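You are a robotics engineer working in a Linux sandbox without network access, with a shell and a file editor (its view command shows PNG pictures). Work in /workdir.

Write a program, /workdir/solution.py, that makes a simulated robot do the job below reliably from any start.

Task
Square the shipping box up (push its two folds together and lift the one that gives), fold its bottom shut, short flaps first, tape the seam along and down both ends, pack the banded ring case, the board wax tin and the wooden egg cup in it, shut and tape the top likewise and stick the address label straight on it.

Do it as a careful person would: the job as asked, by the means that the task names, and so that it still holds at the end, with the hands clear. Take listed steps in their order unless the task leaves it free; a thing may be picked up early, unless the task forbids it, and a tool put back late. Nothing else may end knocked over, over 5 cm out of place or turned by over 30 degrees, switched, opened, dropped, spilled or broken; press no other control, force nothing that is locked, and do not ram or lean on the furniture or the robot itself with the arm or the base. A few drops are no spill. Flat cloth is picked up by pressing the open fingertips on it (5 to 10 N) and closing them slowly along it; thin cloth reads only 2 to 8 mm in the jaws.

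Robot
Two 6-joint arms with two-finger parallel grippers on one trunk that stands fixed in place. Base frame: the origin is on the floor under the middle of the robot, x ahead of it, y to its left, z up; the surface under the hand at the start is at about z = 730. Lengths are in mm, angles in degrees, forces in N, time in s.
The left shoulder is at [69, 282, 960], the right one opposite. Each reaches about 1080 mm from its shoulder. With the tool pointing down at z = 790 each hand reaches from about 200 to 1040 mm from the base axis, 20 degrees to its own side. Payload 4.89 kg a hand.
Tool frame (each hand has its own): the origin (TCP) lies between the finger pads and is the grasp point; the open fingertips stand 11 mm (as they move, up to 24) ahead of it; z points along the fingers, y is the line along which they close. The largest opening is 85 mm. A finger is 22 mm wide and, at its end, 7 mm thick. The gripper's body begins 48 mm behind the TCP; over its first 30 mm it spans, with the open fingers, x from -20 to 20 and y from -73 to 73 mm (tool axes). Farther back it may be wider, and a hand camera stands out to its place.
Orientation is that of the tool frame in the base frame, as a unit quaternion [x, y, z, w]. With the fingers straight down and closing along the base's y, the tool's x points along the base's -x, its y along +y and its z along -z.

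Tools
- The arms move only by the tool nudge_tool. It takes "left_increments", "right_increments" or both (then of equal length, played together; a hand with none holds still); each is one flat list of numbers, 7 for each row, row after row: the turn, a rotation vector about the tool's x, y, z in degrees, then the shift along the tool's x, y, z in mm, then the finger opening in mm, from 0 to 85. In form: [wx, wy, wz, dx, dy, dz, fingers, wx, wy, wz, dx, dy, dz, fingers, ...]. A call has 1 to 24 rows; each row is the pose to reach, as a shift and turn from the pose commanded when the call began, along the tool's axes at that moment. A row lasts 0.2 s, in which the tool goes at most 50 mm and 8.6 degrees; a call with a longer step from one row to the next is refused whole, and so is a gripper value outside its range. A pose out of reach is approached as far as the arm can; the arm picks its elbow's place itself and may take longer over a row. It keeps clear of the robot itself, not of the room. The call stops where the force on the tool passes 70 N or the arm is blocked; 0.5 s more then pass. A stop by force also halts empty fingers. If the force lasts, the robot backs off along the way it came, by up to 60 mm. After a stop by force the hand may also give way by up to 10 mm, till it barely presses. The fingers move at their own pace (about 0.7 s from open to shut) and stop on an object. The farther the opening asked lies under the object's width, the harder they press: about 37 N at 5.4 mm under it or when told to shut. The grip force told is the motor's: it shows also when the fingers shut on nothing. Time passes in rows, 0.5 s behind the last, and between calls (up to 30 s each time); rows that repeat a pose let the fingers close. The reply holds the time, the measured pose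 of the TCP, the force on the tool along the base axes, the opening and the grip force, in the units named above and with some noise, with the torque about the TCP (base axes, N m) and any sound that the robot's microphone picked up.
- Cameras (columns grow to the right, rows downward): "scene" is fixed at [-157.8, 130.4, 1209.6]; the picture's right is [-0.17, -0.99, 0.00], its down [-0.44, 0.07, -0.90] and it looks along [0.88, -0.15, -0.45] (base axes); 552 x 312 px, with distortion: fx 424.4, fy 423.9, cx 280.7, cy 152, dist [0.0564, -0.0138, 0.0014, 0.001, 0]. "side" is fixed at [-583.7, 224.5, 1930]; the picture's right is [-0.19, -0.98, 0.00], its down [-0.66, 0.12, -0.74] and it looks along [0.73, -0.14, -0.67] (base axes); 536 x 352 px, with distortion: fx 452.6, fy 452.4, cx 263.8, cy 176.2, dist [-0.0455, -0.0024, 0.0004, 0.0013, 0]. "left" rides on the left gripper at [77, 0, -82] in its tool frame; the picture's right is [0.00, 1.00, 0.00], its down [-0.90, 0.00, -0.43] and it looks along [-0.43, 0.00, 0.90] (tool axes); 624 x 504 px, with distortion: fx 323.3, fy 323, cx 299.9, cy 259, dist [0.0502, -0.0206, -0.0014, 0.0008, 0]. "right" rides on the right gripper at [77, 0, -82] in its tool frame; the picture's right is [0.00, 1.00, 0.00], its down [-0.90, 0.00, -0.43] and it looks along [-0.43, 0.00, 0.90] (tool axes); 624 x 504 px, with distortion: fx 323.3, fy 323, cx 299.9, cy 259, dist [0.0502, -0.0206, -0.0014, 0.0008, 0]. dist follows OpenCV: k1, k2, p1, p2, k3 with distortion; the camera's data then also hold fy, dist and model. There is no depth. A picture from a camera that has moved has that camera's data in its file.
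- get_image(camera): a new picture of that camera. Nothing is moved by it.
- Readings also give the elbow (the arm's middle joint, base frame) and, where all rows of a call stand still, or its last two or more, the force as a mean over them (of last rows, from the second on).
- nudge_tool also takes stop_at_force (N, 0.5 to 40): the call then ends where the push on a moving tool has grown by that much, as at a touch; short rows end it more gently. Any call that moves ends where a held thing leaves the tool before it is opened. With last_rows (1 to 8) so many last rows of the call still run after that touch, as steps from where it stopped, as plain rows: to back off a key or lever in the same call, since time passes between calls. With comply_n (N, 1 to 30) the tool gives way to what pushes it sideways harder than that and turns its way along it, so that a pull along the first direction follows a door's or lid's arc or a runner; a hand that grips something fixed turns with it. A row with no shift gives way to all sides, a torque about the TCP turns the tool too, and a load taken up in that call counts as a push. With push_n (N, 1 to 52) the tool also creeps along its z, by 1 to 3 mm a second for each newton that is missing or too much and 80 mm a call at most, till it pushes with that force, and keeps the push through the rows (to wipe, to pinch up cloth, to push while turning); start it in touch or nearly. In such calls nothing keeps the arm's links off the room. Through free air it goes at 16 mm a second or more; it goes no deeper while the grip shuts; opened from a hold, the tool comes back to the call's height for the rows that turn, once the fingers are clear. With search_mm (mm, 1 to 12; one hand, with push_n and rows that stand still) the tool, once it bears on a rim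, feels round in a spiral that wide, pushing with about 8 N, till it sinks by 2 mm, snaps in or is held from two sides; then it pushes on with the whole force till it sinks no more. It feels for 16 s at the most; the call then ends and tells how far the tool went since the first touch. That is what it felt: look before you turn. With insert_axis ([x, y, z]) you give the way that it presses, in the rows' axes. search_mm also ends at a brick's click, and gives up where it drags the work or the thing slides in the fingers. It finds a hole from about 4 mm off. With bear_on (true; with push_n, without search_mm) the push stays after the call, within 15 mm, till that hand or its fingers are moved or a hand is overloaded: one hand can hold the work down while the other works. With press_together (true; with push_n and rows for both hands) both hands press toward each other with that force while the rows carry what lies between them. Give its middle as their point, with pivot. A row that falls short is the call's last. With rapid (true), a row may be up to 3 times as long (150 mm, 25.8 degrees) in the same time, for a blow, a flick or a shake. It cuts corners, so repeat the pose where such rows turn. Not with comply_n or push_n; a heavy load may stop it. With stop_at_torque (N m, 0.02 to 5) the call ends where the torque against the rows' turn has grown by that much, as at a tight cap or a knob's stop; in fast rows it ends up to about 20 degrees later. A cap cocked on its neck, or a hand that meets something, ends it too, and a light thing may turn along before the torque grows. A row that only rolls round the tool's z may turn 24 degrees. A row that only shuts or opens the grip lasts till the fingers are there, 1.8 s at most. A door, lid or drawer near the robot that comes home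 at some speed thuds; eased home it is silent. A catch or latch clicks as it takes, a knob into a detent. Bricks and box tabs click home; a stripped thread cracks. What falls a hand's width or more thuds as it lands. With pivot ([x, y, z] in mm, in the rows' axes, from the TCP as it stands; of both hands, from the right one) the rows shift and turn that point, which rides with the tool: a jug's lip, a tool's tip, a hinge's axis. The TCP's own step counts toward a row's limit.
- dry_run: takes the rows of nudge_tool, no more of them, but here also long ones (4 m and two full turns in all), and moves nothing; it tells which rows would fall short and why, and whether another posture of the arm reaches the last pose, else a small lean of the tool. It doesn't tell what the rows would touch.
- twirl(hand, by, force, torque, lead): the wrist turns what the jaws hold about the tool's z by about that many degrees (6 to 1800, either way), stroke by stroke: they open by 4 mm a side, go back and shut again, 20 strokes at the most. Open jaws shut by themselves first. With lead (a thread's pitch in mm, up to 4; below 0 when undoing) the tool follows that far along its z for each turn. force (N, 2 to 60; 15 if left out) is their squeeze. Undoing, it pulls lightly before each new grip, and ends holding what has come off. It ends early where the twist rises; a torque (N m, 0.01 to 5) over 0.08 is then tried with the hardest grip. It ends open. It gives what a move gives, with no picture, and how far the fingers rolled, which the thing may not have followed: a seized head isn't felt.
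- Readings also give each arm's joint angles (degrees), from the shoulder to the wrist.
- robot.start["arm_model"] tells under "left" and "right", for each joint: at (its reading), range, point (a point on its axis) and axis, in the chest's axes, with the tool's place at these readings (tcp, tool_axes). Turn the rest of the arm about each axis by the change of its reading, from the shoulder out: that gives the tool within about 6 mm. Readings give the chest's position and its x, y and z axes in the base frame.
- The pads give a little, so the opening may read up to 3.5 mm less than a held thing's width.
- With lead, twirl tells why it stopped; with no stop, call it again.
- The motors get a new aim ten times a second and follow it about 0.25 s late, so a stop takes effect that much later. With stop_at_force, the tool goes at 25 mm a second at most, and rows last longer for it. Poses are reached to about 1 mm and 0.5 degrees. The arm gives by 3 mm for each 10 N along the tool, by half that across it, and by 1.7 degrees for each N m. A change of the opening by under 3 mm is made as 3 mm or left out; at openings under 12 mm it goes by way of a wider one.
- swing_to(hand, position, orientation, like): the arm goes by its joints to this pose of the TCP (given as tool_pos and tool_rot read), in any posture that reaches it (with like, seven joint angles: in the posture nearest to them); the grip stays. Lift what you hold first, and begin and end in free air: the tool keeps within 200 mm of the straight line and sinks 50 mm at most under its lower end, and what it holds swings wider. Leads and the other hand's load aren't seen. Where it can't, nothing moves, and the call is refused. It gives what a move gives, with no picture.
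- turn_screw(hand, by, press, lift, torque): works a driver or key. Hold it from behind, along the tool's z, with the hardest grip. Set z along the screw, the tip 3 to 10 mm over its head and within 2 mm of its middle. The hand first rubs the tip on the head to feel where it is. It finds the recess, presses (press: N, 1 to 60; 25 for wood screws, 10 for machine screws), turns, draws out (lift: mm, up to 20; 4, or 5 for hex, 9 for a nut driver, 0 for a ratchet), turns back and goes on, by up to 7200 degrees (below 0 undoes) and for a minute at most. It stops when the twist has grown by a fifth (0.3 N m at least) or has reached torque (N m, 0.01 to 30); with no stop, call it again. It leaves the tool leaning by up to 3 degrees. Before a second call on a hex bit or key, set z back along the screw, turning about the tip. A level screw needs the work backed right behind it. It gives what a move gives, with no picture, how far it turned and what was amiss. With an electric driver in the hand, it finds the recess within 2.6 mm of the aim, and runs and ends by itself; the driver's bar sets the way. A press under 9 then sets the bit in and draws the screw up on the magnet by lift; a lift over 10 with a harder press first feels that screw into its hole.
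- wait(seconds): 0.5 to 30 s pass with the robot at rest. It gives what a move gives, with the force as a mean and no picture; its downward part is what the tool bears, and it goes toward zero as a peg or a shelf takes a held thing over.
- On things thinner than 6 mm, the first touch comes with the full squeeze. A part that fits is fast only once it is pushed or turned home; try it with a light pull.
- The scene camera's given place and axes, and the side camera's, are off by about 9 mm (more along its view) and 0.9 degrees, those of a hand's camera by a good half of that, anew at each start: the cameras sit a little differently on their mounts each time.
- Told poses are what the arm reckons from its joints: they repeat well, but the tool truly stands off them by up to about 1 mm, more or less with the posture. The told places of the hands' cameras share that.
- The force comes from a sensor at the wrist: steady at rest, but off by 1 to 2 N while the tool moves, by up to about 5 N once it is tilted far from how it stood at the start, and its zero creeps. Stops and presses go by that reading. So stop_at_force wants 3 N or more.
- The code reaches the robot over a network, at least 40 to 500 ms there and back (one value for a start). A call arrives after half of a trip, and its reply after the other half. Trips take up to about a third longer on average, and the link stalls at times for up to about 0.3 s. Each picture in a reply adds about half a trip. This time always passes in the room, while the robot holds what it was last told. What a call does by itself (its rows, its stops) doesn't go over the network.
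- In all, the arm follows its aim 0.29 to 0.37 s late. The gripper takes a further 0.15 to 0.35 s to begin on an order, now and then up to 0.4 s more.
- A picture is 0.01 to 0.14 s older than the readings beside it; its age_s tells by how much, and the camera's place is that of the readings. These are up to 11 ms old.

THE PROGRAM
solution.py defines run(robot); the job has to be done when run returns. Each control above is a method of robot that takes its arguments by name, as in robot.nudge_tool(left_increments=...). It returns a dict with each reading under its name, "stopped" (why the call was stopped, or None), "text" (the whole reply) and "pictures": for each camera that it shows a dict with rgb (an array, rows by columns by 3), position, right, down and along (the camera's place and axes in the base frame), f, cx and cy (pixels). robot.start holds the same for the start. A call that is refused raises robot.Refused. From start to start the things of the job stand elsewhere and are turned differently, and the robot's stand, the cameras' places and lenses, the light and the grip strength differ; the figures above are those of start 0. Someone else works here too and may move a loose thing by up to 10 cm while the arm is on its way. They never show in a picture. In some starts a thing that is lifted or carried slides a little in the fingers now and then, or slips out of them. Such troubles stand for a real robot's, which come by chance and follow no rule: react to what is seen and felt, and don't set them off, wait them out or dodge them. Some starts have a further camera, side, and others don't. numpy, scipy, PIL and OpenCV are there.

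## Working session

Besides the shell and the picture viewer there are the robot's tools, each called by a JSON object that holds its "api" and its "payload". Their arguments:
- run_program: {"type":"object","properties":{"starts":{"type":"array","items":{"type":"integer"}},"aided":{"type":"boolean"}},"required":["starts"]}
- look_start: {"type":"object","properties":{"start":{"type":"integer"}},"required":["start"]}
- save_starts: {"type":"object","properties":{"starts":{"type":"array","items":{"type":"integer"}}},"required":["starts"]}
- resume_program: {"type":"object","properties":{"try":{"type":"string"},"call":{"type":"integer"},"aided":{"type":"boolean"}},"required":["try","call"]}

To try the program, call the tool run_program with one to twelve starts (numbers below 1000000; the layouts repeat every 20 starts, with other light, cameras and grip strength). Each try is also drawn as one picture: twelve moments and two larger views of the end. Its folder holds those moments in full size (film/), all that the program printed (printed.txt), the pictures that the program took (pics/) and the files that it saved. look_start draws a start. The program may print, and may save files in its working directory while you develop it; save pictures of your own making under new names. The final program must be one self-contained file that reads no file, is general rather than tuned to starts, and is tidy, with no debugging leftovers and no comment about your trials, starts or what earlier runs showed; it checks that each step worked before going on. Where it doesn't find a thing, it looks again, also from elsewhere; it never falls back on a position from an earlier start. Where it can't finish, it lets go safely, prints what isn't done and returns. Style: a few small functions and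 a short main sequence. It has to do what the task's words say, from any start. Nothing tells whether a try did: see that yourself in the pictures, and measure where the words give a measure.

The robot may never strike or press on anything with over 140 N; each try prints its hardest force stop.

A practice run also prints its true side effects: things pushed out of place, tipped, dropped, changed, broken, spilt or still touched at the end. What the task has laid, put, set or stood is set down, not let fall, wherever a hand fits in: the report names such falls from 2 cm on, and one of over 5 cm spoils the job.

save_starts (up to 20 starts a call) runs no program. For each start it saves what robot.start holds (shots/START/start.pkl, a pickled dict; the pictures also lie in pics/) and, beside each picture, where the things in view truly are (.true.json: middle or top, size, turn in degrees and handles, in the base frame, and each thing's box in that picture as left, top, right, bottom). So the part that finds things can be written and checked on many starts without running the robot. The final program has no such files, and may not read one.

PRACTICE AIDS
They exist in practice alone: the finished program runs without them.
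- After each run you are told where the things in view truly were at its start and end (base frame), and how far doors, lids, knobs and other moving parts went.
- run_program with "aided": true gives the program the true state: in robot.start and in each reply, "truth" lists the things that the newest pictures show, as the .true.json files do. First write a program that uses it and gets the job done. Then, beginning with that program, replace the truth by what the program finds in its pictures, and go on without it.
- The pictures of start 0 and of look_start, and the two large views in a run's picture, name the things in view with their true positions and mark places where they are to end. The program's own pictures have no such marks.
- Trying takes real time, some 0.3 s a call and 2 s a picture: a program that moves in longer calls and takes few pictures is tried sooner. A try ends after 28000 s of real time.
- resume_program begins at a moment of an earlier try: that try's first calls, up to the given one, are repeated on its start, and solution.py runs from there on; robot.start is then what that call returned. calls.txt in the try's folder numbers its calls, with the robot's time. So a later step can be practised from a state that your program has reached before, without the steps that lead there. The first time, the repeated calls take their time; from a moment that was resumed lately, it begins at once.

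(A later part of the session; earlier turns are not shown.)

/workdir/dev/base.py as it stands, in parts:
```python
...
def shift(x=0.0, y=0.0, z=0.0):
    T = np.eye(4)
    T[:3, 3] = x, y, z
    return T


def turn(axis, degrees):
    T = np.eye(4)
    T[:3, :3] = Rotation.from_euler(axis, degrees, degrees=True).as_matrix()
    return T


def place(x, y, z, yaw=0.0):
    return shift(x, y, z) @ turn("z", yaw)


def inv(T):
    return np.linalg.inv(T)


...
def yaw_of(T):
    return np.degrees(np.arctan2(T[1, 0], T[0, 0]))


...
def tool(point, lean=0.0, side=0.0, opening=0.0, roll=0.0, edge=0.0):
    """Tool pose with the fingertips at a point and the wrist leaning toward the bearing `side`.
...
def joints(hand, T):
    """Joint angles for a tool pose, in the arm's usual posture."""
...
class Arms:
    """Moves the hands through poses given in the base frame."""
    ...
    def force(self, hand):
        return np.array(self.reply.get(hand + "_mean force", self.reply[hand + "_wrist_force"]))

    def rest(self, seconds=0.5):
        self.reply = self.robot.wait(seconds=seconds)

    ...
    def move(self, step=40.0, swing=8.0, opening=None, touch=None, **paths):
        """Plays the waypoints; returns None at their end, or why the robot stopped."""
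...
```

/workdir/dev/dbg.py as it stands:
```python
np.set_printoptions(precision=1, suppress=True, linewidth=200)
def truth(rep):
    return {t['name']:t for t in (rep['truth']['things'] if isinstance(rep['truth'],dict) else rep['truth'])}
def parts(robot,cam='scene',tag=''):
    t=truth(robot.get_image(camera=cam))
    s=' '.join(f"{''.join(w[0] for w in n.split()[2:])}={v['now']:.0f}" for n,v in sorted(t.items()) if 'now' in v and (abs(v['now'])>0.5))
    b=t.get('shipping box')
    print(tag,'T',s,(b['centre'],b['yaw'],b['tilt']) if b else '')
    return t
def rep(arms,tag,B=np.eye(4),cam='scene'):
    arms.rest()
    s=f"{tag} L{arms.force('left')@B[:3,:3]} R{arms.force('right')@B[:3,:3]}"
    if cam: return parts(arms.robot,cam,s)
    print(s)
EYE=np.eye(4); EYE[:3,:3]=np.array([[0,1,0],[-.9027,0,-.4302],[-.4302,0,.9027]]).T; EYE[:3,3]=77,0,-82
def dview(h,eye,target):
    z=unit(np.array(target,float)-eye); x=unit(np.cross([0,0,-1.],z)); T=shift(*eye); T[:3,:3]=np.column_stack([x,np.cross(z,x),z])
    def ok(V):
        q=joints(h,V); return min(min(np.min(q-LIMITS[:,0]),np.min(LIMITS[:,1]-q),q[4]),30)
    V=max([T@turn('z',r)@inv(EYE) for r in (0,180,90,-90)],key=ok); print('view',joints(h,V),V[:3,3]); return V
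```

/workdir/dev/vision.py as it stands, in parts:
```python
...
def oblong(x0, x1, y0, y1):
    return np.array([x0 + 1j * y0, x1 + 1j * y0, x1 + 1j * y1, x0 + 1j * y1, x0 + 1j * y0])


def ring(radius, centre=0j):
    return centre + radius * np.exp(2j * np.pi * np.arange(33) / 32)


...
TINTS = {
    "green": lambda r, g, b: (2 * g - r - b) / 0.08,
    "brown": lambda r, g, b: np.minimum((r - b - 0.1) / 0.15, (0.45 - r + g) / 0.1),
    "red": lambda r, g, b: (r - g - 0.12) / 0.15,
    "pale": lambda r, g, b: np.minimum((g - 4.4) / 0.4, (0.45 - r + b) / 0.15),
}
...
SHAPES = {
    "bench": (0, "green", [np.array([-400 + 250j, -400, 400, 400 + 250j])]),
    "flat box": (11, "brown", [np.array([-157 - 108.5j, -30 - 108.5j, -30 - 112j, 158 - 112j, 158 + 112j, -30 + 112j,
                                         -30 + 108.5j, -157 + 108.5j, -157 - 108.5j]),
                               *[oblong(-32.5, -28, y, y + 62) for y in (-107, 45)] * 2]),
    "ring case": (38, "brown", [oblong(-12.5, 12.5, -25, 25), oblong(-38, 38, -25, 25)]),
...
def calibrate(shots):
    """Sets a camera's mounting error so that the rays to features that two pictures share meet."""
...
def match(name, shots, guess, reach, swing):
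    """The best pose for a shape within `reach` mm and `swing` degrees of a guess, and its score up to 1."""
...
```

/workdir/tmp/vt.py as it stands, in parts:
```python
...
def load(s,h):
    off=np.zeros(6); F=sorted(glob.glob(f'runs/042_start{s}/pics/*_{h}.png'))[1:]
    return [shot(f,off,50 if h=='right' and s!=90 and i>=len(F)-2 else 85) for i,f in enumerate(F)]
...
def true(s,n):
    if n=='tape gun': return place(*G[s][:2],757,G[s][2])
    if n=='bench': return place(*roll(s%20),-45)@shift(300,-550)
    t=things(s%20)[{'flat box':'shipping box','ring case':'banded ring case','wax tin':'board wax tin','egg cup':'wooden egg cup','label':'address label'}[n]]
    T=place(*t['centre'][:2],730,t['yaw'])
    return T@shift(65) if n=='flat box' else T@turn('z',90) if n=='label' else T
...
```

```bash
cd /workdir; cat > tmp/v2.py <<'E'
exec(open('tmp/vt.py').read().split("if __name__")[0])
SHAPES['hub']=(27,'red',[ring(37),ring(54)]); SHAPES['roller']=(26,'green',[ring(12)]); TINTS['green']=lambda r,g,b:r*0+1
SHAPES['handle']=(11,'red',[oblong(-65,65,-10,10)])
SHAPES['knob']=(31,'red',[ring(14)])
for s in G:
    if s==90: continue
    R=load(s,'right'); calibrate(R[1:5]); T=true(s,'tape gun')
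    for k in (-2,-1):
        o=f'{s} {k}'
        for n,p in (('hub',(35,8)),('roller',(141,-50)),('handle',(-88,-19))):
            X,sc=match(n,[R[k]],T@shift(*p),10,5*(n=='handle')); D=inv(T)@X; o+=f' | {n} {sc:.2f} {D[:2,3]} {yaw_of(D):.1f}'
        sc=[]
        for z in range(22,33,2):
            SHAPES['h']=(z,'red',[ring(37),ring(54)]); sc.append(match('h',[R[k]],T@shift(35,8),10,0)[1])
        print(o,np.array(sc)*100)
E
python tmp/v2.py
```

```text
8 -2 | hub 0.66 [38. 11.] -0.0 | roller 0.69 [145. -51.] -0.0 | handle 0.34 [-85.8 -13.8] -2.6 [64.  63.8 65.7 65.2 65.  66.2]
8 -1 | hub 0.72 [38. 10.] -0.0 | roller 0.52 [146. -50.] -0.0 | handle 0.27 [-85.8 -10.8] -7.0 [65.5 70.  72.3 72.4 72.9 67.2]
18 -2 | hub 0.64 [37.  9.] 0.0 | roller 0.72 [145. -50.] 0.0 | handle 0.31 [-85.8 -17.8] 0.0 [61.3 63.2 64.3 63.7 62.1 61.9]
18 -1 | hub 0.73 [38. 10.] 0.0 | roller 0.67 [147. -50.] 0.0 | handle 0.23 [-86.8 -17.8] 0.0 [64.3 69.6 71.  72.9 71.1 66.7]
31 -2 | hub 0.62 [37. 10.] -0.0 | roller 0.75 [147. -50.] -0.0 | handle 0.31 [-84.8 -16.8] -0.0 [59.3 60.5 61.4 62.  61.8 60.7]
31 -1 | hub 0.76 [37. 10.] -0.0 | roller 0.73 [148. -51.] -0.0 | handle 0.24 [-85.8 -16.8] -1.7 [62.  71.8 73.9 76.  75.2 69.4]
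53 -2 | hub 0.64 [36. 11.] 0.0 | roller 0.75 [145. -49.] 0.0 | handle 0.36 [-84.8 -16.8] 0.0 [61.1 63.4 63.4 63.3 63.4 62.8]
53 -1 | hub 0.77 [36. 11.] 0.0 | roller 0.74 [147. -50.] 0.0 | handle 0.28 [-85.8 -13.8] -3.5 [70.  73.3 76.9 76.6 78.1 70.4]
72 -2 | hub 0.63 [40.  9.] -0.0 | roller 0.76 [148. -51.] -0.0 | handle 0.31 [-85.8 -18.8] 0.9 [56.9 60.3 62.  64.1 64.5 63.8]
72 -1 | hub 0.70 [39. 10.] -0.0 | roller 0.72 [151. -51.] -0.0 | handle 0.25 [-85.8 -14.8] -3.5 [48.3 57.3 67.5 71.7 73.  72.8]
116 -2 | hub 0.64 [37.  9.] -0.0 | roller 0.76 [145. -50.] -0.0 | handle 0.34 [-86.8 -16.8] -0.0 [60.9 63.  64.  64.1 64.5 64.1]
116 -1 | hub 0.75 [35. 11.] -0.0 | roller 0.76 [146. -50.] -0.0 | handle 0.28 [-86.8 -12.8] -3.5 [68.4 71.8 74.6 75.4 75.7 71.2]
124 -2 | hub 0.63 [35. 10.] 0.0 | roller 0.77 [144. -52.] 0.0 | handle 0.33 [-86.8 -16.8] -0.9 [61.6 61.2 61.8 61.9 61.3 59.8]
124 -1 | hub 0.77 [37.  9.] 0.0 | roller 0.77 [145. -52.] 0.0 | handle 0.24 [-87.8 -17.8] 0.0 [69.2 75.  76.9 76.5 76.6 69.9]
```

```bash
cd /workdir; cat > dev/e28.py <<'E'
def run(robot):
    a=Arms(robot)
    a.move(opening=85,left=tool((430,430,1050),0,180,85))
    def flat(tag):
        a.rest(); t=truth(robot.get_image(camera='scene'))['shipping box']; T=place(*t['centre'][:2],741,t['yaw'])@shift(65)
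        print(tag,T[:2,3],t['yaw'],t['tilt'],a.force('right'),a.reply['right_ft_torque']); return T
    F=flat('start'); goal=place(675,-102,741,-45)
    for side,z in ((90,-4),):
        P=lambda T,z: T@tool((0,0,z),0,side,85)
        print(joints('right',P(F,0)))
        a.move(right=[P(F,200),P(F,20)]); a.move(right=P(F,z),step=5); flat('press')
        F1=shift(*(goal-F)[:3,3])@F
        a.move(right=P(F1,z),step=10); flat('moved')
        a.move(right=P(F1,40),step=10); F=flat('lifted')
    for z,t in ((-4,40),(-8,40),(-4,84)):
        P=lambda T,z: shift(*T[:3,3])@turn('z',yaw_of(T)-yaw_of(F))@tool((0,0,z),0,150,85)
        a.move(right=P(F,40)); a.move(right=P(F,z),step=5); flat('press')
        a.move(right=[P(F@turn('z',t*k/4),z) for k in (1,2,3,4)],swing=6); flat(('turned',t))
        a.move(right=shift(z=40)@a.aim['right'],step=10); F=flat('lifted')
E
cat dev/base.py dev/dbg.py dev/steps.py dev/e28.py > solution.py
```

```text
(no output)
```

{"api": "run_program", "payload": {"starts": [8], "aided": true}}

```text
start 8: the program ran to its end; ended at 66 s after 44 calls; force stops 0; side effects: none; picture: runs/043_start8/film.png
truly, at the start (base frame, mm): shipping box middle [709.0, -36.0, 732.0], turned 151.0 degrees; banded ring case middle [843.0, -352.0, 748.0], turned 113.0 degrees; shipping box inside top [728.0, -2.0, 798.0], turned 151.0 degrees; board wax tin middle [397.0, 128.0, 744.0], turned -70.0 degrees; wooden egg cup middle [454.0, 208.0, 750.0], turned 156.0 degrees; address label middle [642.0, 267.0, 805.0], turned -45.0 degrees; label feeder middle [644.0, 269.0, 767.0], turned -45.0 degrees; wrapping paper roll middle [760.0, 435.0, 855.0], turned -45.0 degrees; shipping box right bottom flap middle [605.0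, 107.0, 734.0], turned to -0.0 degrees (shut 90.0, open 0.0); shipping box back bottom flap middle [633.0, 96.0, 740.0], turned to 0.0 degrees (shut 90.0, open 0.0); shipping box left top flap middle [698.0, -116.0, 738.0], turned to 0.0 degrees (shut 90.0, open 0.0); shipping box front top flap middle [670.0, -105.0, 732.0], turned to 0.0 degrees (shut 90.0, open 0.0); shipping box right wall middle [569.0, 42.0, 734.0], turned to 2.0 degrees (shut 90.0, open 0.0); shipping box back wall middle [595.0, 27.0, 740.0], turned to 178.0 degrees (shut 90.0, open 0.0); packing leaflet middle [947.0, 169.0, 863.0], turned -45.0 degrees; shipping box front bottom flap middle [747.0, 33.0, 732.0], turned to 0.0 degrees (shut 90.0, open 0.0)
truly, at the end (base frame, mm): banded ring case middle [843.0, -352.0, 748.0], turned 113.0 degrees; shipping box inside top [712.0, -52.0, 798.0], turned -171.0 degrees; board wax tin middle [397.0, 128.0, 744.0], turned -70.0 degrees; wooden egg cup middle [454.0, 208.0, 750.0], turned 156.0 degrees; address label middle [642.0, 267.0, 805.0], turned -45.0 degrees; shipping box back wall middle [590.0, -111.0, 740.0], turned to 178.0 degrees (shut 90.0, open 0.0); shipping box left wall middle [748.0, -86.0, 738.0], turned to 2.0 degrees (shut 90.0, open 0.0); shipping box front bottom flap middle [706.0, -13.0, 732.0], turned to 0.0 degrees (shut 90.0, open 0.0); shipping box front top flap middle [731.0, -169.0, 732.0], turned to 0.0 degrees (shut 90.0, open 0.0); shipping box back bottom flap middle [577.0, -33.0, 740.0], turned to 0.1 degrees (shut 90.0, open 0.0); shipping box right wall middle [560.0, -116.0, 734.0], turned to 2.0 degrees (shut 90.0, open 0.0); shipping box back top flap middle [602.0, -189.0, 740.0], turned to 0.0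 degrees (shut 90.0, open 0.0); shipping box left bottom flap middle [736.0, -12.0, 738.0], turned to 0.0 degrees (shut 90.0, open 0.0); shipping box left top flap middle [760.0, -160.0, 738.0], turned to 0.0 degrees (shut 90.0, open 0.0); shipping box right bottom flap middle [548.0, -42.0, 734.0], turned to -0.0 degrees (shut 90.0, open 0.0); shipping box right top flap middle [572.0, -190.0, 734.0], turned to -0.0 degrees (shut 90.0, open 0.0)
truly, parts that move: shipping box right bottom flap turns from 90 (shut) to 0 (open) degrees: -0 at the start, -0 to -0 on the way, -0 at the end; shipping box back bottom flap turns from 90 (shut) to 0 (open) degrees: 0 at the start, 0 to 0.1 on the way, 0.1 at the end; shipping box left top flap turns from 90 (shut) to 0 (open) degrees: 0 at the start, 0 to 0 on the way, 0 at the end; shipping box front top flap turns from 90 (shut) to 0 (open) degrees: 0 at the start, 0 to 0 on the way, 0 at the end; shipping box right wall turns from 90 (shut) to 0 (open) degrees: 2 at the start, 2 to 2 on the way, 2 at the end; shipping box back wall turns from 90 (shut) to 0 (open) degrees: 178 at the start, 178 to 178 on the way, 178 at the end; shipping box front bottom flap turns from 90 (shut) to 0 (open) degrees: 0 at the start, 0 to 0 on the way, 0 at the end; shipping box left wall turns from 90 (shut) to 0 (open) degrees: 2 at the start, 2 to 2 on the way, 2 at the end
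start [652.1  -4.5] 151.0 0 [ 0.2 -0.1  0.2] [-0.01, 0.05, 0.02]
[ 24.4  47.3  83.1 130.4  90.  -36.6]
press [652.1  -4.5] 151.0 0 [-2.2 -1.4  9.3] [0.06, 0.2, 0.05]
moved [672.6 -93.5] 154.0 0 [-0.4  3.9  8.8] [0.06, 0.27, -0.09]
lifted [672.6 -94.5] 154.0 0 [-0.1  0.2 -0.2] [-0.04, 0.0, 0.02]
press [672.6 -94.5] 154.0 0 [-2.6 -0.6 10.9] [-0.12, 0.06, -0.01]
('turned', 40) [669.5 -94.1] 164.0 0 [1.  1.2 8. ] [-0.08, 0.02, -0.14]
lifted [668.5 -94.1] 164.0 0 [0.  0.5 0. ] [-0.03, -0.04, 0.01]
press [669.5 -94.1] 164.0 0 [-2.5  0.2 16.9] [-0.22, 0.15, -0.01]
('turned', 40) [663.5 -95.1] 173.0 0 [ 0.5  1.3 13.2] [0.03, 0.08, -0.26]
STOPPED stopped in row 4 (right hand): the held thing left the tool; the commanded pose is now the measured one
lifted [662.5 -95.1] 173.0 0 [-0.4  0.5  0.2] [-0.08, -0.05, 0.0]
press [662.5 -95.1] 173.0 0 [-2.3 -0.6 10.7] [0.07, 0.09, 0.01]
('turned', 84) [ 653.8 -101.2] -171.0 0 [0.3 2.  8.6] [0.03, 0.15, -0.16]
lifted [ 653.8 -101.2] -171.0 0 [ 0.1  0.1 -0.3] [0.0, 0.07, 0.0]
```

```bash
cd /workdir; cat runs/038_start7/printed.txt | cut -c1-230; for r in 004 005 006 007; do echo == $r; cat runs/${r}_start*/printed.txt | cut -c1-220 | head -24; done
```

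```text
short L[ 1.   0.4 -0.4] R[-0.1  0.5 -1.2] T bbf=90 btf=1 bw=93 ftf=-1 lbf=90 ltf=60 lw=87 rbf=90 rtf=61 rw=87 ([686.0, -32.0, 777.0], -45.0, 90)
clamp L[ 8.8 -1.7 -0.1] R[-8.   2.3 -2. ] T bbf=90 bw=93 fbf=90 ftf=-1 lbf=90 ltf=60 lw=87 rbf=90 rtf=61 rw=87 ([687.0, -32.0, 778.0], -46.0, 90)
edge L[ 1.2 -0.1 -0.2] R[-0.6  0.1  1.1] T bbf=90 btf=1 bw=93 fbf=90 ftf=-1 ltf=60 lw=87 rbf=90 rtf=61 rw=87 ([687.0, -32.0, 777.0], -45.0, 90)
[-45.4  68.3 111.6   1. ]
pinned L[ 1.2 -0.1 -0.2] R[-0.2  0.6  6.7] T bbf=90 btf=1 bw=93 fbf=90 ftf=-1 ltf=60 lw=87 rbf=90 rtf=61 rw=87 ([687.0, -32.0, 777.0], -45.0, 90)
held L[ 0.1 -0.2  5.6] R[-0.4  0.1  6.5] T bbf=90 btf=1 bw=93 fbf=90 ftf=-1 lbf=90 ltf=115 rbf=90 rtf=117 rw=87 ([687.0, -32.0, 777.0], -45.0, 90)
20 L[-0.3 -0.4  5. ] R[-1.1  3.2  7.5] T bbf=90 btf=20 bw=93 fbf=90 ftf=-1 lbf=90 ltf=116 rbf=90 rtf=117 rw=87 ([687.0, -32.0, 777.0], -45.0, 90)
45 L[-0.2 -0.3  5. ] R[-1.2  0.8  6.7] T bbf=90 btf=45 bw=93 fbf=90 ftf=-1 lbf=90 ltf=116 rbf=90 rtf=117 rw=87 ([687.0, -32.0, 777.0], -45.0, 90)
65 L[-0.4 -0.2  4.9] R[-2.8 -0.4  7.8] T bbf=90 btf=65 bw=93 fbf=90 ftf=-1 lbf=90 ltf=116 rbf=90 rtf=117 rw=87 ([687.0, -32.0, 777.0], -45.0, 90)
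90 L[-0.9 -0.1  4.5] R[-0.9 -7.1 14.9] T bbf=90 btf=91 bw=93 fbf=90 ftf=-1 lbf=90 ltf=116 rbf=90 rtf=117 rw=87 ([687.0, -32.0, 777.0], -45.0, 90)
left up L[-0.6 -0.3 -0.6] R[-0.7 -6.2 16.2] T bbf=90 btf=90 bw=93 fbf=90 ftf=-1 lbf=90 ltf=90 rbf=90 rtf=90 rw=87 ([687.0, -32.0, 777.0], -45.0, 90)
both L[ 2.5  1.1 19.7] R[-1.2 -1.2 15.6] T btf=90 bw=93 fbf=90 ftf=90 lbf=90 ltf=90 lw=87 rbf=90 rtf=90 rw=87 ([684.0, -33.0, 777.0], -44.0, 90)
right off L[ 3.2  1.8 20. ] R[-2.2 -0.1  0.4] T bbf=90 btf=90 bw=93 fbf=90 ftf=90 lbf=90 ltf=90 lw=87 rbf=90 rtf=90 ([684.0, -33.0, 777.0], -44.0, 90)
at gun L[-3.3  0.7 19.9] R[ 1.7 -3.6  3.5]
23.3
gripped L[-3.2  0.6 19.8] R[ 0.1 -1.4  3. ]
touch (array([-111.3,   -3.4,  -12.1]), -23.8) F[-4.8 -0.1  0. ] L[ 3.1  2.  20.2]
press (array([-111. ,   -3.4,  -11.4]), -23.2) F[-6.5 -0.7 -0.7] L[ 3.3  2.  20.2]
up (array([-110.7,   -2.9,   42.8]), -23.2) F[-5.4 -0.3 -1.2] L[ 3.3  2.  20.2]
top (array([-69.1,  -4.4,  62.2]), 8.2) F[-1.7 -0.5 14.8] L[ 2.2  1.9 19.6]
 T bbf=90 btf=90 bw=93 fbf=90 ftf=90 lbf=90 ltf=90 lw=87 rtf=90 ([684.0, -33.0, 777.0], -44.0, 90)
held (array([-68.1,  -4.6,  62.4]), 8.0) F[-1.3 -0.5 14.8] L[-3.4  3.7 27.7]
top (array([95.4, -3.9, 61.4]), 31.4) F[-1.6 -0.6 13.3] L[-3.   3.6 25.6]
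corner (array([108. ,  -3.1,  54.5]), 39.9) F[ 3.9 -0.2  4.8] L[-2.8  3.7 25.7]
corner (array([108.4,  -3.5,  53.8]), 51.3) F[ 7.1 -0.6  8.8] L[-3.2  3.6 25.4]
corner (array([108. ,  -4.1,  54.4]), 63.1) F[ 9.4  0.1 10.3] L[-3.5  3.5 25.1]
down (array([109.1,  -4. ,  52.1]), 64.7) F[21.6  1.4 23.9] L[-4.1  2.9 24.1]
down (array([109.4,  -4. ,  51.8]), 65.4) F[13.9  0.4 21. ] L[-3.5  3.1 24.4]
down (array([108.4,  -3.3,  -8.9]), 62.7) F[ 0.3 -0.8  0.1] L[-5.4  3.3 23.2]
 T btf=90 fbf=90 ftf=90 lbf=90 ltf=90 lw=87 rbf=90 rtf=90 rw=87 ([689.0, -35.0, 777.0], -43.0, 90)
away (array([224.8,  -3.7, -10.6]), 55.0) F[-0.3 -0.7 -0.1] L[-5.1  3.1 23.3]
 T btf=90 fbf=90 ftf=90 lbf=90 ltf=90 lw=87 rbf=90 rtf=90 rw=87 ([689.0, -35.0, 777.0], -43.0, 90)
STOPPED stopped in row 4 (left hand): the held thing left the tool; the commanded pose is now the measured one
look (array([224.8,  -3.8, -10.9]), 55.0) F[-0.  -0.4 -0.2] L[0.5 0.7 0.6]
 T bbf=90 btf=90 bw=93 fbf=90 ftf=90 ltf=90 lw=87 rtf=90 rw=87 ([688.0, -35.0, 777.0], -43.0, 90)
down L[ 0.2 -0.1 -0.1] R[ 1.9 -2.4 -3.2]
end L[ 0.5 -0.1 -0.1] R[ 2.1 -2.4  0.3] T bbf=90 btf=90 bw=93 fbf=90 ftf=90 ltf=90 lw=87 rtf=90 rw=87 ([688.0, -35.0, 777.0], -43.0, 90)
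== 004
t: 4.9
left_tool_pos: [577.6, 125.4, 757.0]
left_tool_rot: [0.487, 0.846, -0.108, 0.188]
left_wrist_force: [-1.0, 0.5, 0.4]
left_ft_torque: [-0.06, -0.11, 0.05]
left_gripper_width: 39.6
left_finger_force: 0.0
left_joint angles: [8.6, 34.8, 0.0, 122.1, 173.2, 70.8, -48.5]
left_elbow: [299.1, 376.8, 1309.1]
right_tool_pos: [770.0, -207.4, 757.1]
right_tool_rot: [0.846, -0.487, -0.187, -0.107]
right_wrist_force: [-0.3, -1.3, -0.1]
right_ft_torque: [0.16, -0.08, -0.1]
right_gripper_width: 40.0
right_finger_force: 0.0
right_joint angles: [-0.7, 52.5, 0.0, 71.4, 110.5, 68.8, -123.3]
right_elbow: [397.1, -417.2, 1219.0]
left joints allow a turn about the tool's z of: [120.0, -220.0]
right joints allow a turn about the tool's z of: [290.0, -50.0]
chest position: [-0.0, 0.1, 960.0]
chest axes: [[1.0, 0.0, 0.0], [0.0, 1.0, 0.0], [0.0, 0.0, 1.0]]
   TRUTH bbf=0 btf=0 bw=178 fbf=0 ftf=0 lbf=0 ltf=0 lw=2 rbf=-0 rw=2 ([640.0, 17.0, 732.0], -60.0, 0)
t: 8.8
left_tool_pos: [582.3, 118.3, 757.2]
== 005
stopped right stopped in row 18 (right hand): the force on the tool changed by as much as was asked; the commanded pose now lies on the row's line, as far along as the tool got (np.float64(2.1686079984081137), np.float64
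stopped in row 18 (right hand): the force on the tool changed by as much as was asked; the commanded pose now lies on the row's line, as far along as the tool got [-1.2 -0.2  0.9] [ 0.6 -0.1 -0.6]
   TRUTH bbf=0 bw=178 fbf=0 ftf=0 lbf=0 ltf=0 lw=2 rbf=-0 rtf=-0 rw=2 ([631.0, 34.0, 732.0], -60.0, 0)
[236.2  -0.6   2.5]
5 [-1.8 -0.5  1.1] [ 1.1 -0.2 -0.8]
   TRUTH bbf=0 bw=178 fbf=0 ftf=0 lbf=0 ltf=0 lw=2 rbf=-0 rtf=-0 rw=2 ([631.0, 34.0, 732.0], -60.0, 0)
10 [-3.5 -0.6  1.9] [ 3.7  0.2 -0.6]
   TRUTH bbf=0 bw=178 fbf=0 ftf=0 lbf=0 ltf=0 lw=2 rbf=-0 rtf=-0 rw=2 ([630.0, 35.0, 735.0], -60.0, 2)
15 [-4.5 -0.7  2.8] [ 5.1  0.3 -0.7]
   TRUTH bbf=0 bw=178 fbf=0 ftf=0 lbf=0 ltf=0 lw=2 rbf=-0 rtf=-0 rw=2 ([630.0, 36.0, 738.0], -60.0, 4)
20 [-6.2 -0.6  3.9] [ 7.5 -0.1 -0.3]
   TRUTH bbf=0 bw=178 fbf=0 ftf=0 lbf=0 ltf=0 lw=2 rbf=-0 rtf=-0 rw=2 ([629.0, 38.0, 741.0], -60.0, 5)
30 [-11.4  -0.8   7.4] [14.7  0.2  1.1]
   TRUTH bbf=0 bw=178 fbf=0 ftf=0 lbf=0 ltf=0 lw=2 rbf=-0 rtf=-0 rw=2 ([626.0, 43.0, 746.0], -60.0, 9)
45 [-17.   -0.6  13.8] [23.9 -0.5  4.2]
   TRUTH bbf=0 bw=178 fbf=0 ftf=0 lbf=0 ltf=0 lw=2 rbf=-0 rtf=-0 rw=2 ([620.0, 54.0, 754.0], -60.0, 13)
stopped right None (np.float64(18.197758901797506), np.float64(1.9745479747107226))
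60 [-28.9   0.2  21.8] [40.4 -1.   9.7]
   TRUTH bbf=0 bw=178 fbf=0 ftf=0 lbf=0 ltf=0 lw=2 rbf=-0 rtf=-0 rw=2 ([614.0, 67.0, 761.0], -60.0, 18)
75 [-6.6 -0.5  5.8] [18.3 -3.9  3.3]
   TRUTH bbf=0 bw=178 fbf=0 ftf=-1 lbf=0 ltf=0 lw=2 rbf=-0 rtf=-0 rw=2 ([580.0, 114.0, 762.0], -59.0, 19)
stopped right stopped in row 3 (left hand): the held thing left the tool; the commanded pose is now the measured one (np.float64(14.419668226529595), np.float64(1.2314776959905651))
90 [-1.4 -0.4  2.7] [ 0.2  0.2 -0.1]
   TRUTH bbf=0 btf=0 bw=178 fbf=1 ftf=1 lbf=-1 ltf=-1 lw=2 rtf=-0 rw=2 ([572.0, 121.0, 732.0], -59.0, 0)
== 006
stopped left stopped in row 8 (left hand): the force on the tool changed by as much as was asked; the commanded pose now lies on the row's line, as far along as the tool got (np.float64(8.0640648236784), np.float64(0.278
left touch 22.700000000000045 [ 0.1 -0.2  1. ]
stopped right stopped in row 10 (right hand): the force on the tool changed by as much as was asked; the commanded pose now lies on the row's line, as far along as the tool got (np.float64(8.793407642179773), np.float64(
right touch 23.399999999999977 [ 0.3 -0.5  0.7]
stopped right stopped in row 14 (right hand): the force on the tool changed by as much as was asked; the commanded pose now lies on the row's line, as far along as the tool got (np.float64(12.705612287746998), np.float64
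   T bw=178.0 lw=2.0 rw=2.0 ([636.0, 24.0, 732.0], -60.0, 0)
[-2.7  0.6  0.4] [ 3.4 -0.4 -0.6] [-114.3    0.6   24.5] [227.2  -0.7  25.4]   T bw=178.0 lw=2.0 rw=2.0 ([636.0, 25.0, 732.0], -60.0, 0)
[-4.4  0.7  0.7] [ 5.2 -0.5 -0.7] [-114.6    0.6   24.4] [226.4  -0.6  25.6]   T bw=178.0 lw=2.0 rw=2.0 ([636.0, 25.0, 732.0], -60.0, 0)
[-6.5  0.8  1. ] [ 7.4 -0.9 -0.8] [-115.2    0.8   24.4] [225.9  -0.3  25.7]   T bw=178.0 lw=2.0 rw=2.0 ([636.0, 26.0, 732.0], -60.0, 0)
[-9.1  0.6  1.6] [10.2 -0.5 -0.9] [-116.1    0.7   24.7] [225.1  -0.5  26.1]   T bw=178.0 lw=2.0 rw=2.0 ([635.0, 26.0, 732.0], -60.0, 0)
[-10.3   0.6   1.8] [11.6 -0.2 -0.8] [-116.4    0.8   24.7] [224.6  -0.7  25.7]   T bw=178.0 lw=2.0 rw=2.0 ([635.0, 27.0, 732.0], -60.0, 0)
[-11.8   0.6   2.3] [13.5 -0.4 -0.5] [-116.9    1.1   24.6] [223.9  -0.3  25.5]   T bw=178.0 lw=2.0 rw=2.0 ([635.0, 27.0, 732.0], -60.0, 0)
[-14.4   0.6   2.9] [16.3 -0.6 -0.6] [-117.6    0.8   24.7] [222.9  -0.6  26.3]   T bw=178.0 lw=2.0 rw=2.0 ([634.0, 28.0, 732.0], -60.0, 0)
[-15.9   0.6   3.3] [18.  -0.5 -0.6] [-118.1    0.9   24.7] [222.2  -0.7  26.3]   T bw=178.0 lw=2.0 rw=2.0 ([634.0, 28.0, 732.0], -60.0, 0)
[-18.3   0.6   3.8] [20.5 -0.4 -0.7] [-119.     0.7   24.7] [221.5  -1.1  26.8]   T bw=178.0 lw=2.0 rw=2.0 ([633.0, 29.0, 732.0], -60.0, 0)
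[-20.4   0.7   4.3] [23.  -0.6 -0.6] [-119.7    1.    24.9] [220.6  -0.7  26.5]   T bw=178.0 lw=2.0 rw=2.0 ([633.0, 30.0, 732.0], -60.0, 0)
[-21.2   0.7   4.4] [23.6 -0.5 -0.5] [-119.9    1.    24.9] [220.2  -0.7  26.9]   T bw=178.0 lw=2.0 rw=2.0 ([633.0, 30.0, 732.0], -60.0, 0)
[-24.3   0.8   5. ] [27.  -0.8 -0.5] [-120.7    0.7   24.6] [219.3  -1.   27. ]   T bw=178.0 lw=2.0 rw=2.0 ([632.0, 31.0, 732.0], -60.0, 0)
[-25.7   0.8   5.4] [28.6 -0.7 -0.5] [-121.2    0.7   24.6] [218.8  -1.   26.7]   T bw=178.0 lw=2.0 rw=2.0 ([632.0, 31.0, 732.0], -60.0, 0)
[-27.4   0.9   5.7] [30.8 -0.8 -0.3] [-121.5    0.8   24.6] [218.3  -0.7  26.7]   T bw=177.6 lw=2.4 rw=2.4 ([632.0, 32.0, 732.0], -60.0, 0)
== 007
0 [-27.    0.3   6.9] [31.4 -0.5  0.3] [-107.5    0.3   25.1] [232.1  -0.3  27.5]   T bw=177.0 lw=3.0 rw=3.0 ([639.0, 19.0, 732.0], -60.0, 0)
4 [-27.1   0.4   6.9] [27.7 -0.4 -0.2] [-107.6    0.3   25.1] [232.2  -0.4  29.6]   T bw=176.0 lw=4.0 rw=4.0 ([639.0, 19.0, 732.0], -60.0, 0)
7 [-18.7  -1.    4.5] [18.9 -0.  -0.2] [-107.9    0.4   25. ] [231.5  -0.4  36.3]   T bw=173.2 lw=6.8 rw=6.8 ([639.0, 20.0, 732.0], -60.0, 0)
12 [-12.5   0.5   2.8] [12.4 -0.1 -0.3] [-108.9    0.3   25.1] [229.8   0.1  45. ]   T bw=170.8 lw=9.2 rw=9.2 ([638.0, 20.0, 733.0], -60.0, 1)
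20 [-11.5   0.2   2.9] [12.6  0.   0.4] [-110.8    0.3   24.9] [226.6  -0.3  60.9]   T bw=167.4 lw=12.6 rw=12.6 ([638.0, 21.0, 735.0], -60.0, 2)
30 [-9.1  0.3  2.1] [ 9.1 -0.5  1.1] [-111.8    0.5   24.9] [216.9   0.4  80.5]   T bw=152.7 lw=27.4 rw=27.4 ([638.0, 22.0, 732.0], -60.0, 0)
45 [-12.   -0.5  -0.9] [14.2 -1.   7.8] [-120.    -0.2   25.9] [199.5   0.4 104.6]   T bw=137.9 lw=42.1 rw=42.1 ([636.0, 23.0, 735.0], -60.0, 2)
60 [-4.6 -0.5 -1.1] [ 4.4 -0.6  1.9] [-117.7    0.1   26.1] [167.7   0.5 121.9]   T bw=116.7 lw=63.3 rw=63.3 ([638.0, 20.0, 736.0], -60.0, 2)
75 [-3.4 -0.4 -1.1] [ 2.9 -0.2  1.2] [-117.     0.1   26.6] [136.1   0.1 133.3]   T bw=100.5 lw=79.5 rw=79.5 ([639.0, 19.0, 736.0], -60.0, 3)
90 [-8.8 -0.3 -1.3] [8.9 0.1 0. ] [-118.4   -0.    26.9] [104.4  -0.1 137.5]   T bw=86.5 lw=93.5 rw=93.5 ([638.0, 20.0, 737.0], -60.0, 3)
100 [-29.3  -0.2   0.8] [30.  -0.4  0.5] [-123.3    0.7   29.4] [ 89.8   0.3 136.7]   T bw=80.2 lw=99.8 rw=99.8 ([636.0, 24.0, 739.0], -60.0, 4)
110 [-48.9   1.6   3.1] [47.2 -2.2  7.8] [-131.    -2.7   29.2] [ 75.2   0.1 135. ]   T bw=71.8 lw=108.2 rw=108.2 ([636.0, 23.0, 740.0], -59.0, 5)
off [-1.5 -0.5 -0.7] [ 0.5 -0.1 -0.4] [-116.8    0.2   26.9] [130.   -0.1 142.9]   T bw=99.9 lw=80.1 rw=80.1 ([639.0, 19.0, 741.0], -60.0, 0)
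off [-1.  -0.4 -0.1] [ 0.1  0.3 -0.1] [-116.7    0.2   27.1] [249.6   0.1 122.5]   T bw=123.0 lw=57.0 rw=57.0 ([640.0, 18.0, 732.0], -60.0, 0)
   T bw=123.0 lw=57.0 rw=57.0 ([640.0, 18.0, 732.0], -60.0, 0)
   T bw=123.0 lw=57.0 rw=57.0 ([640.0, 18.0, 732.0], -60.0, 0)
```

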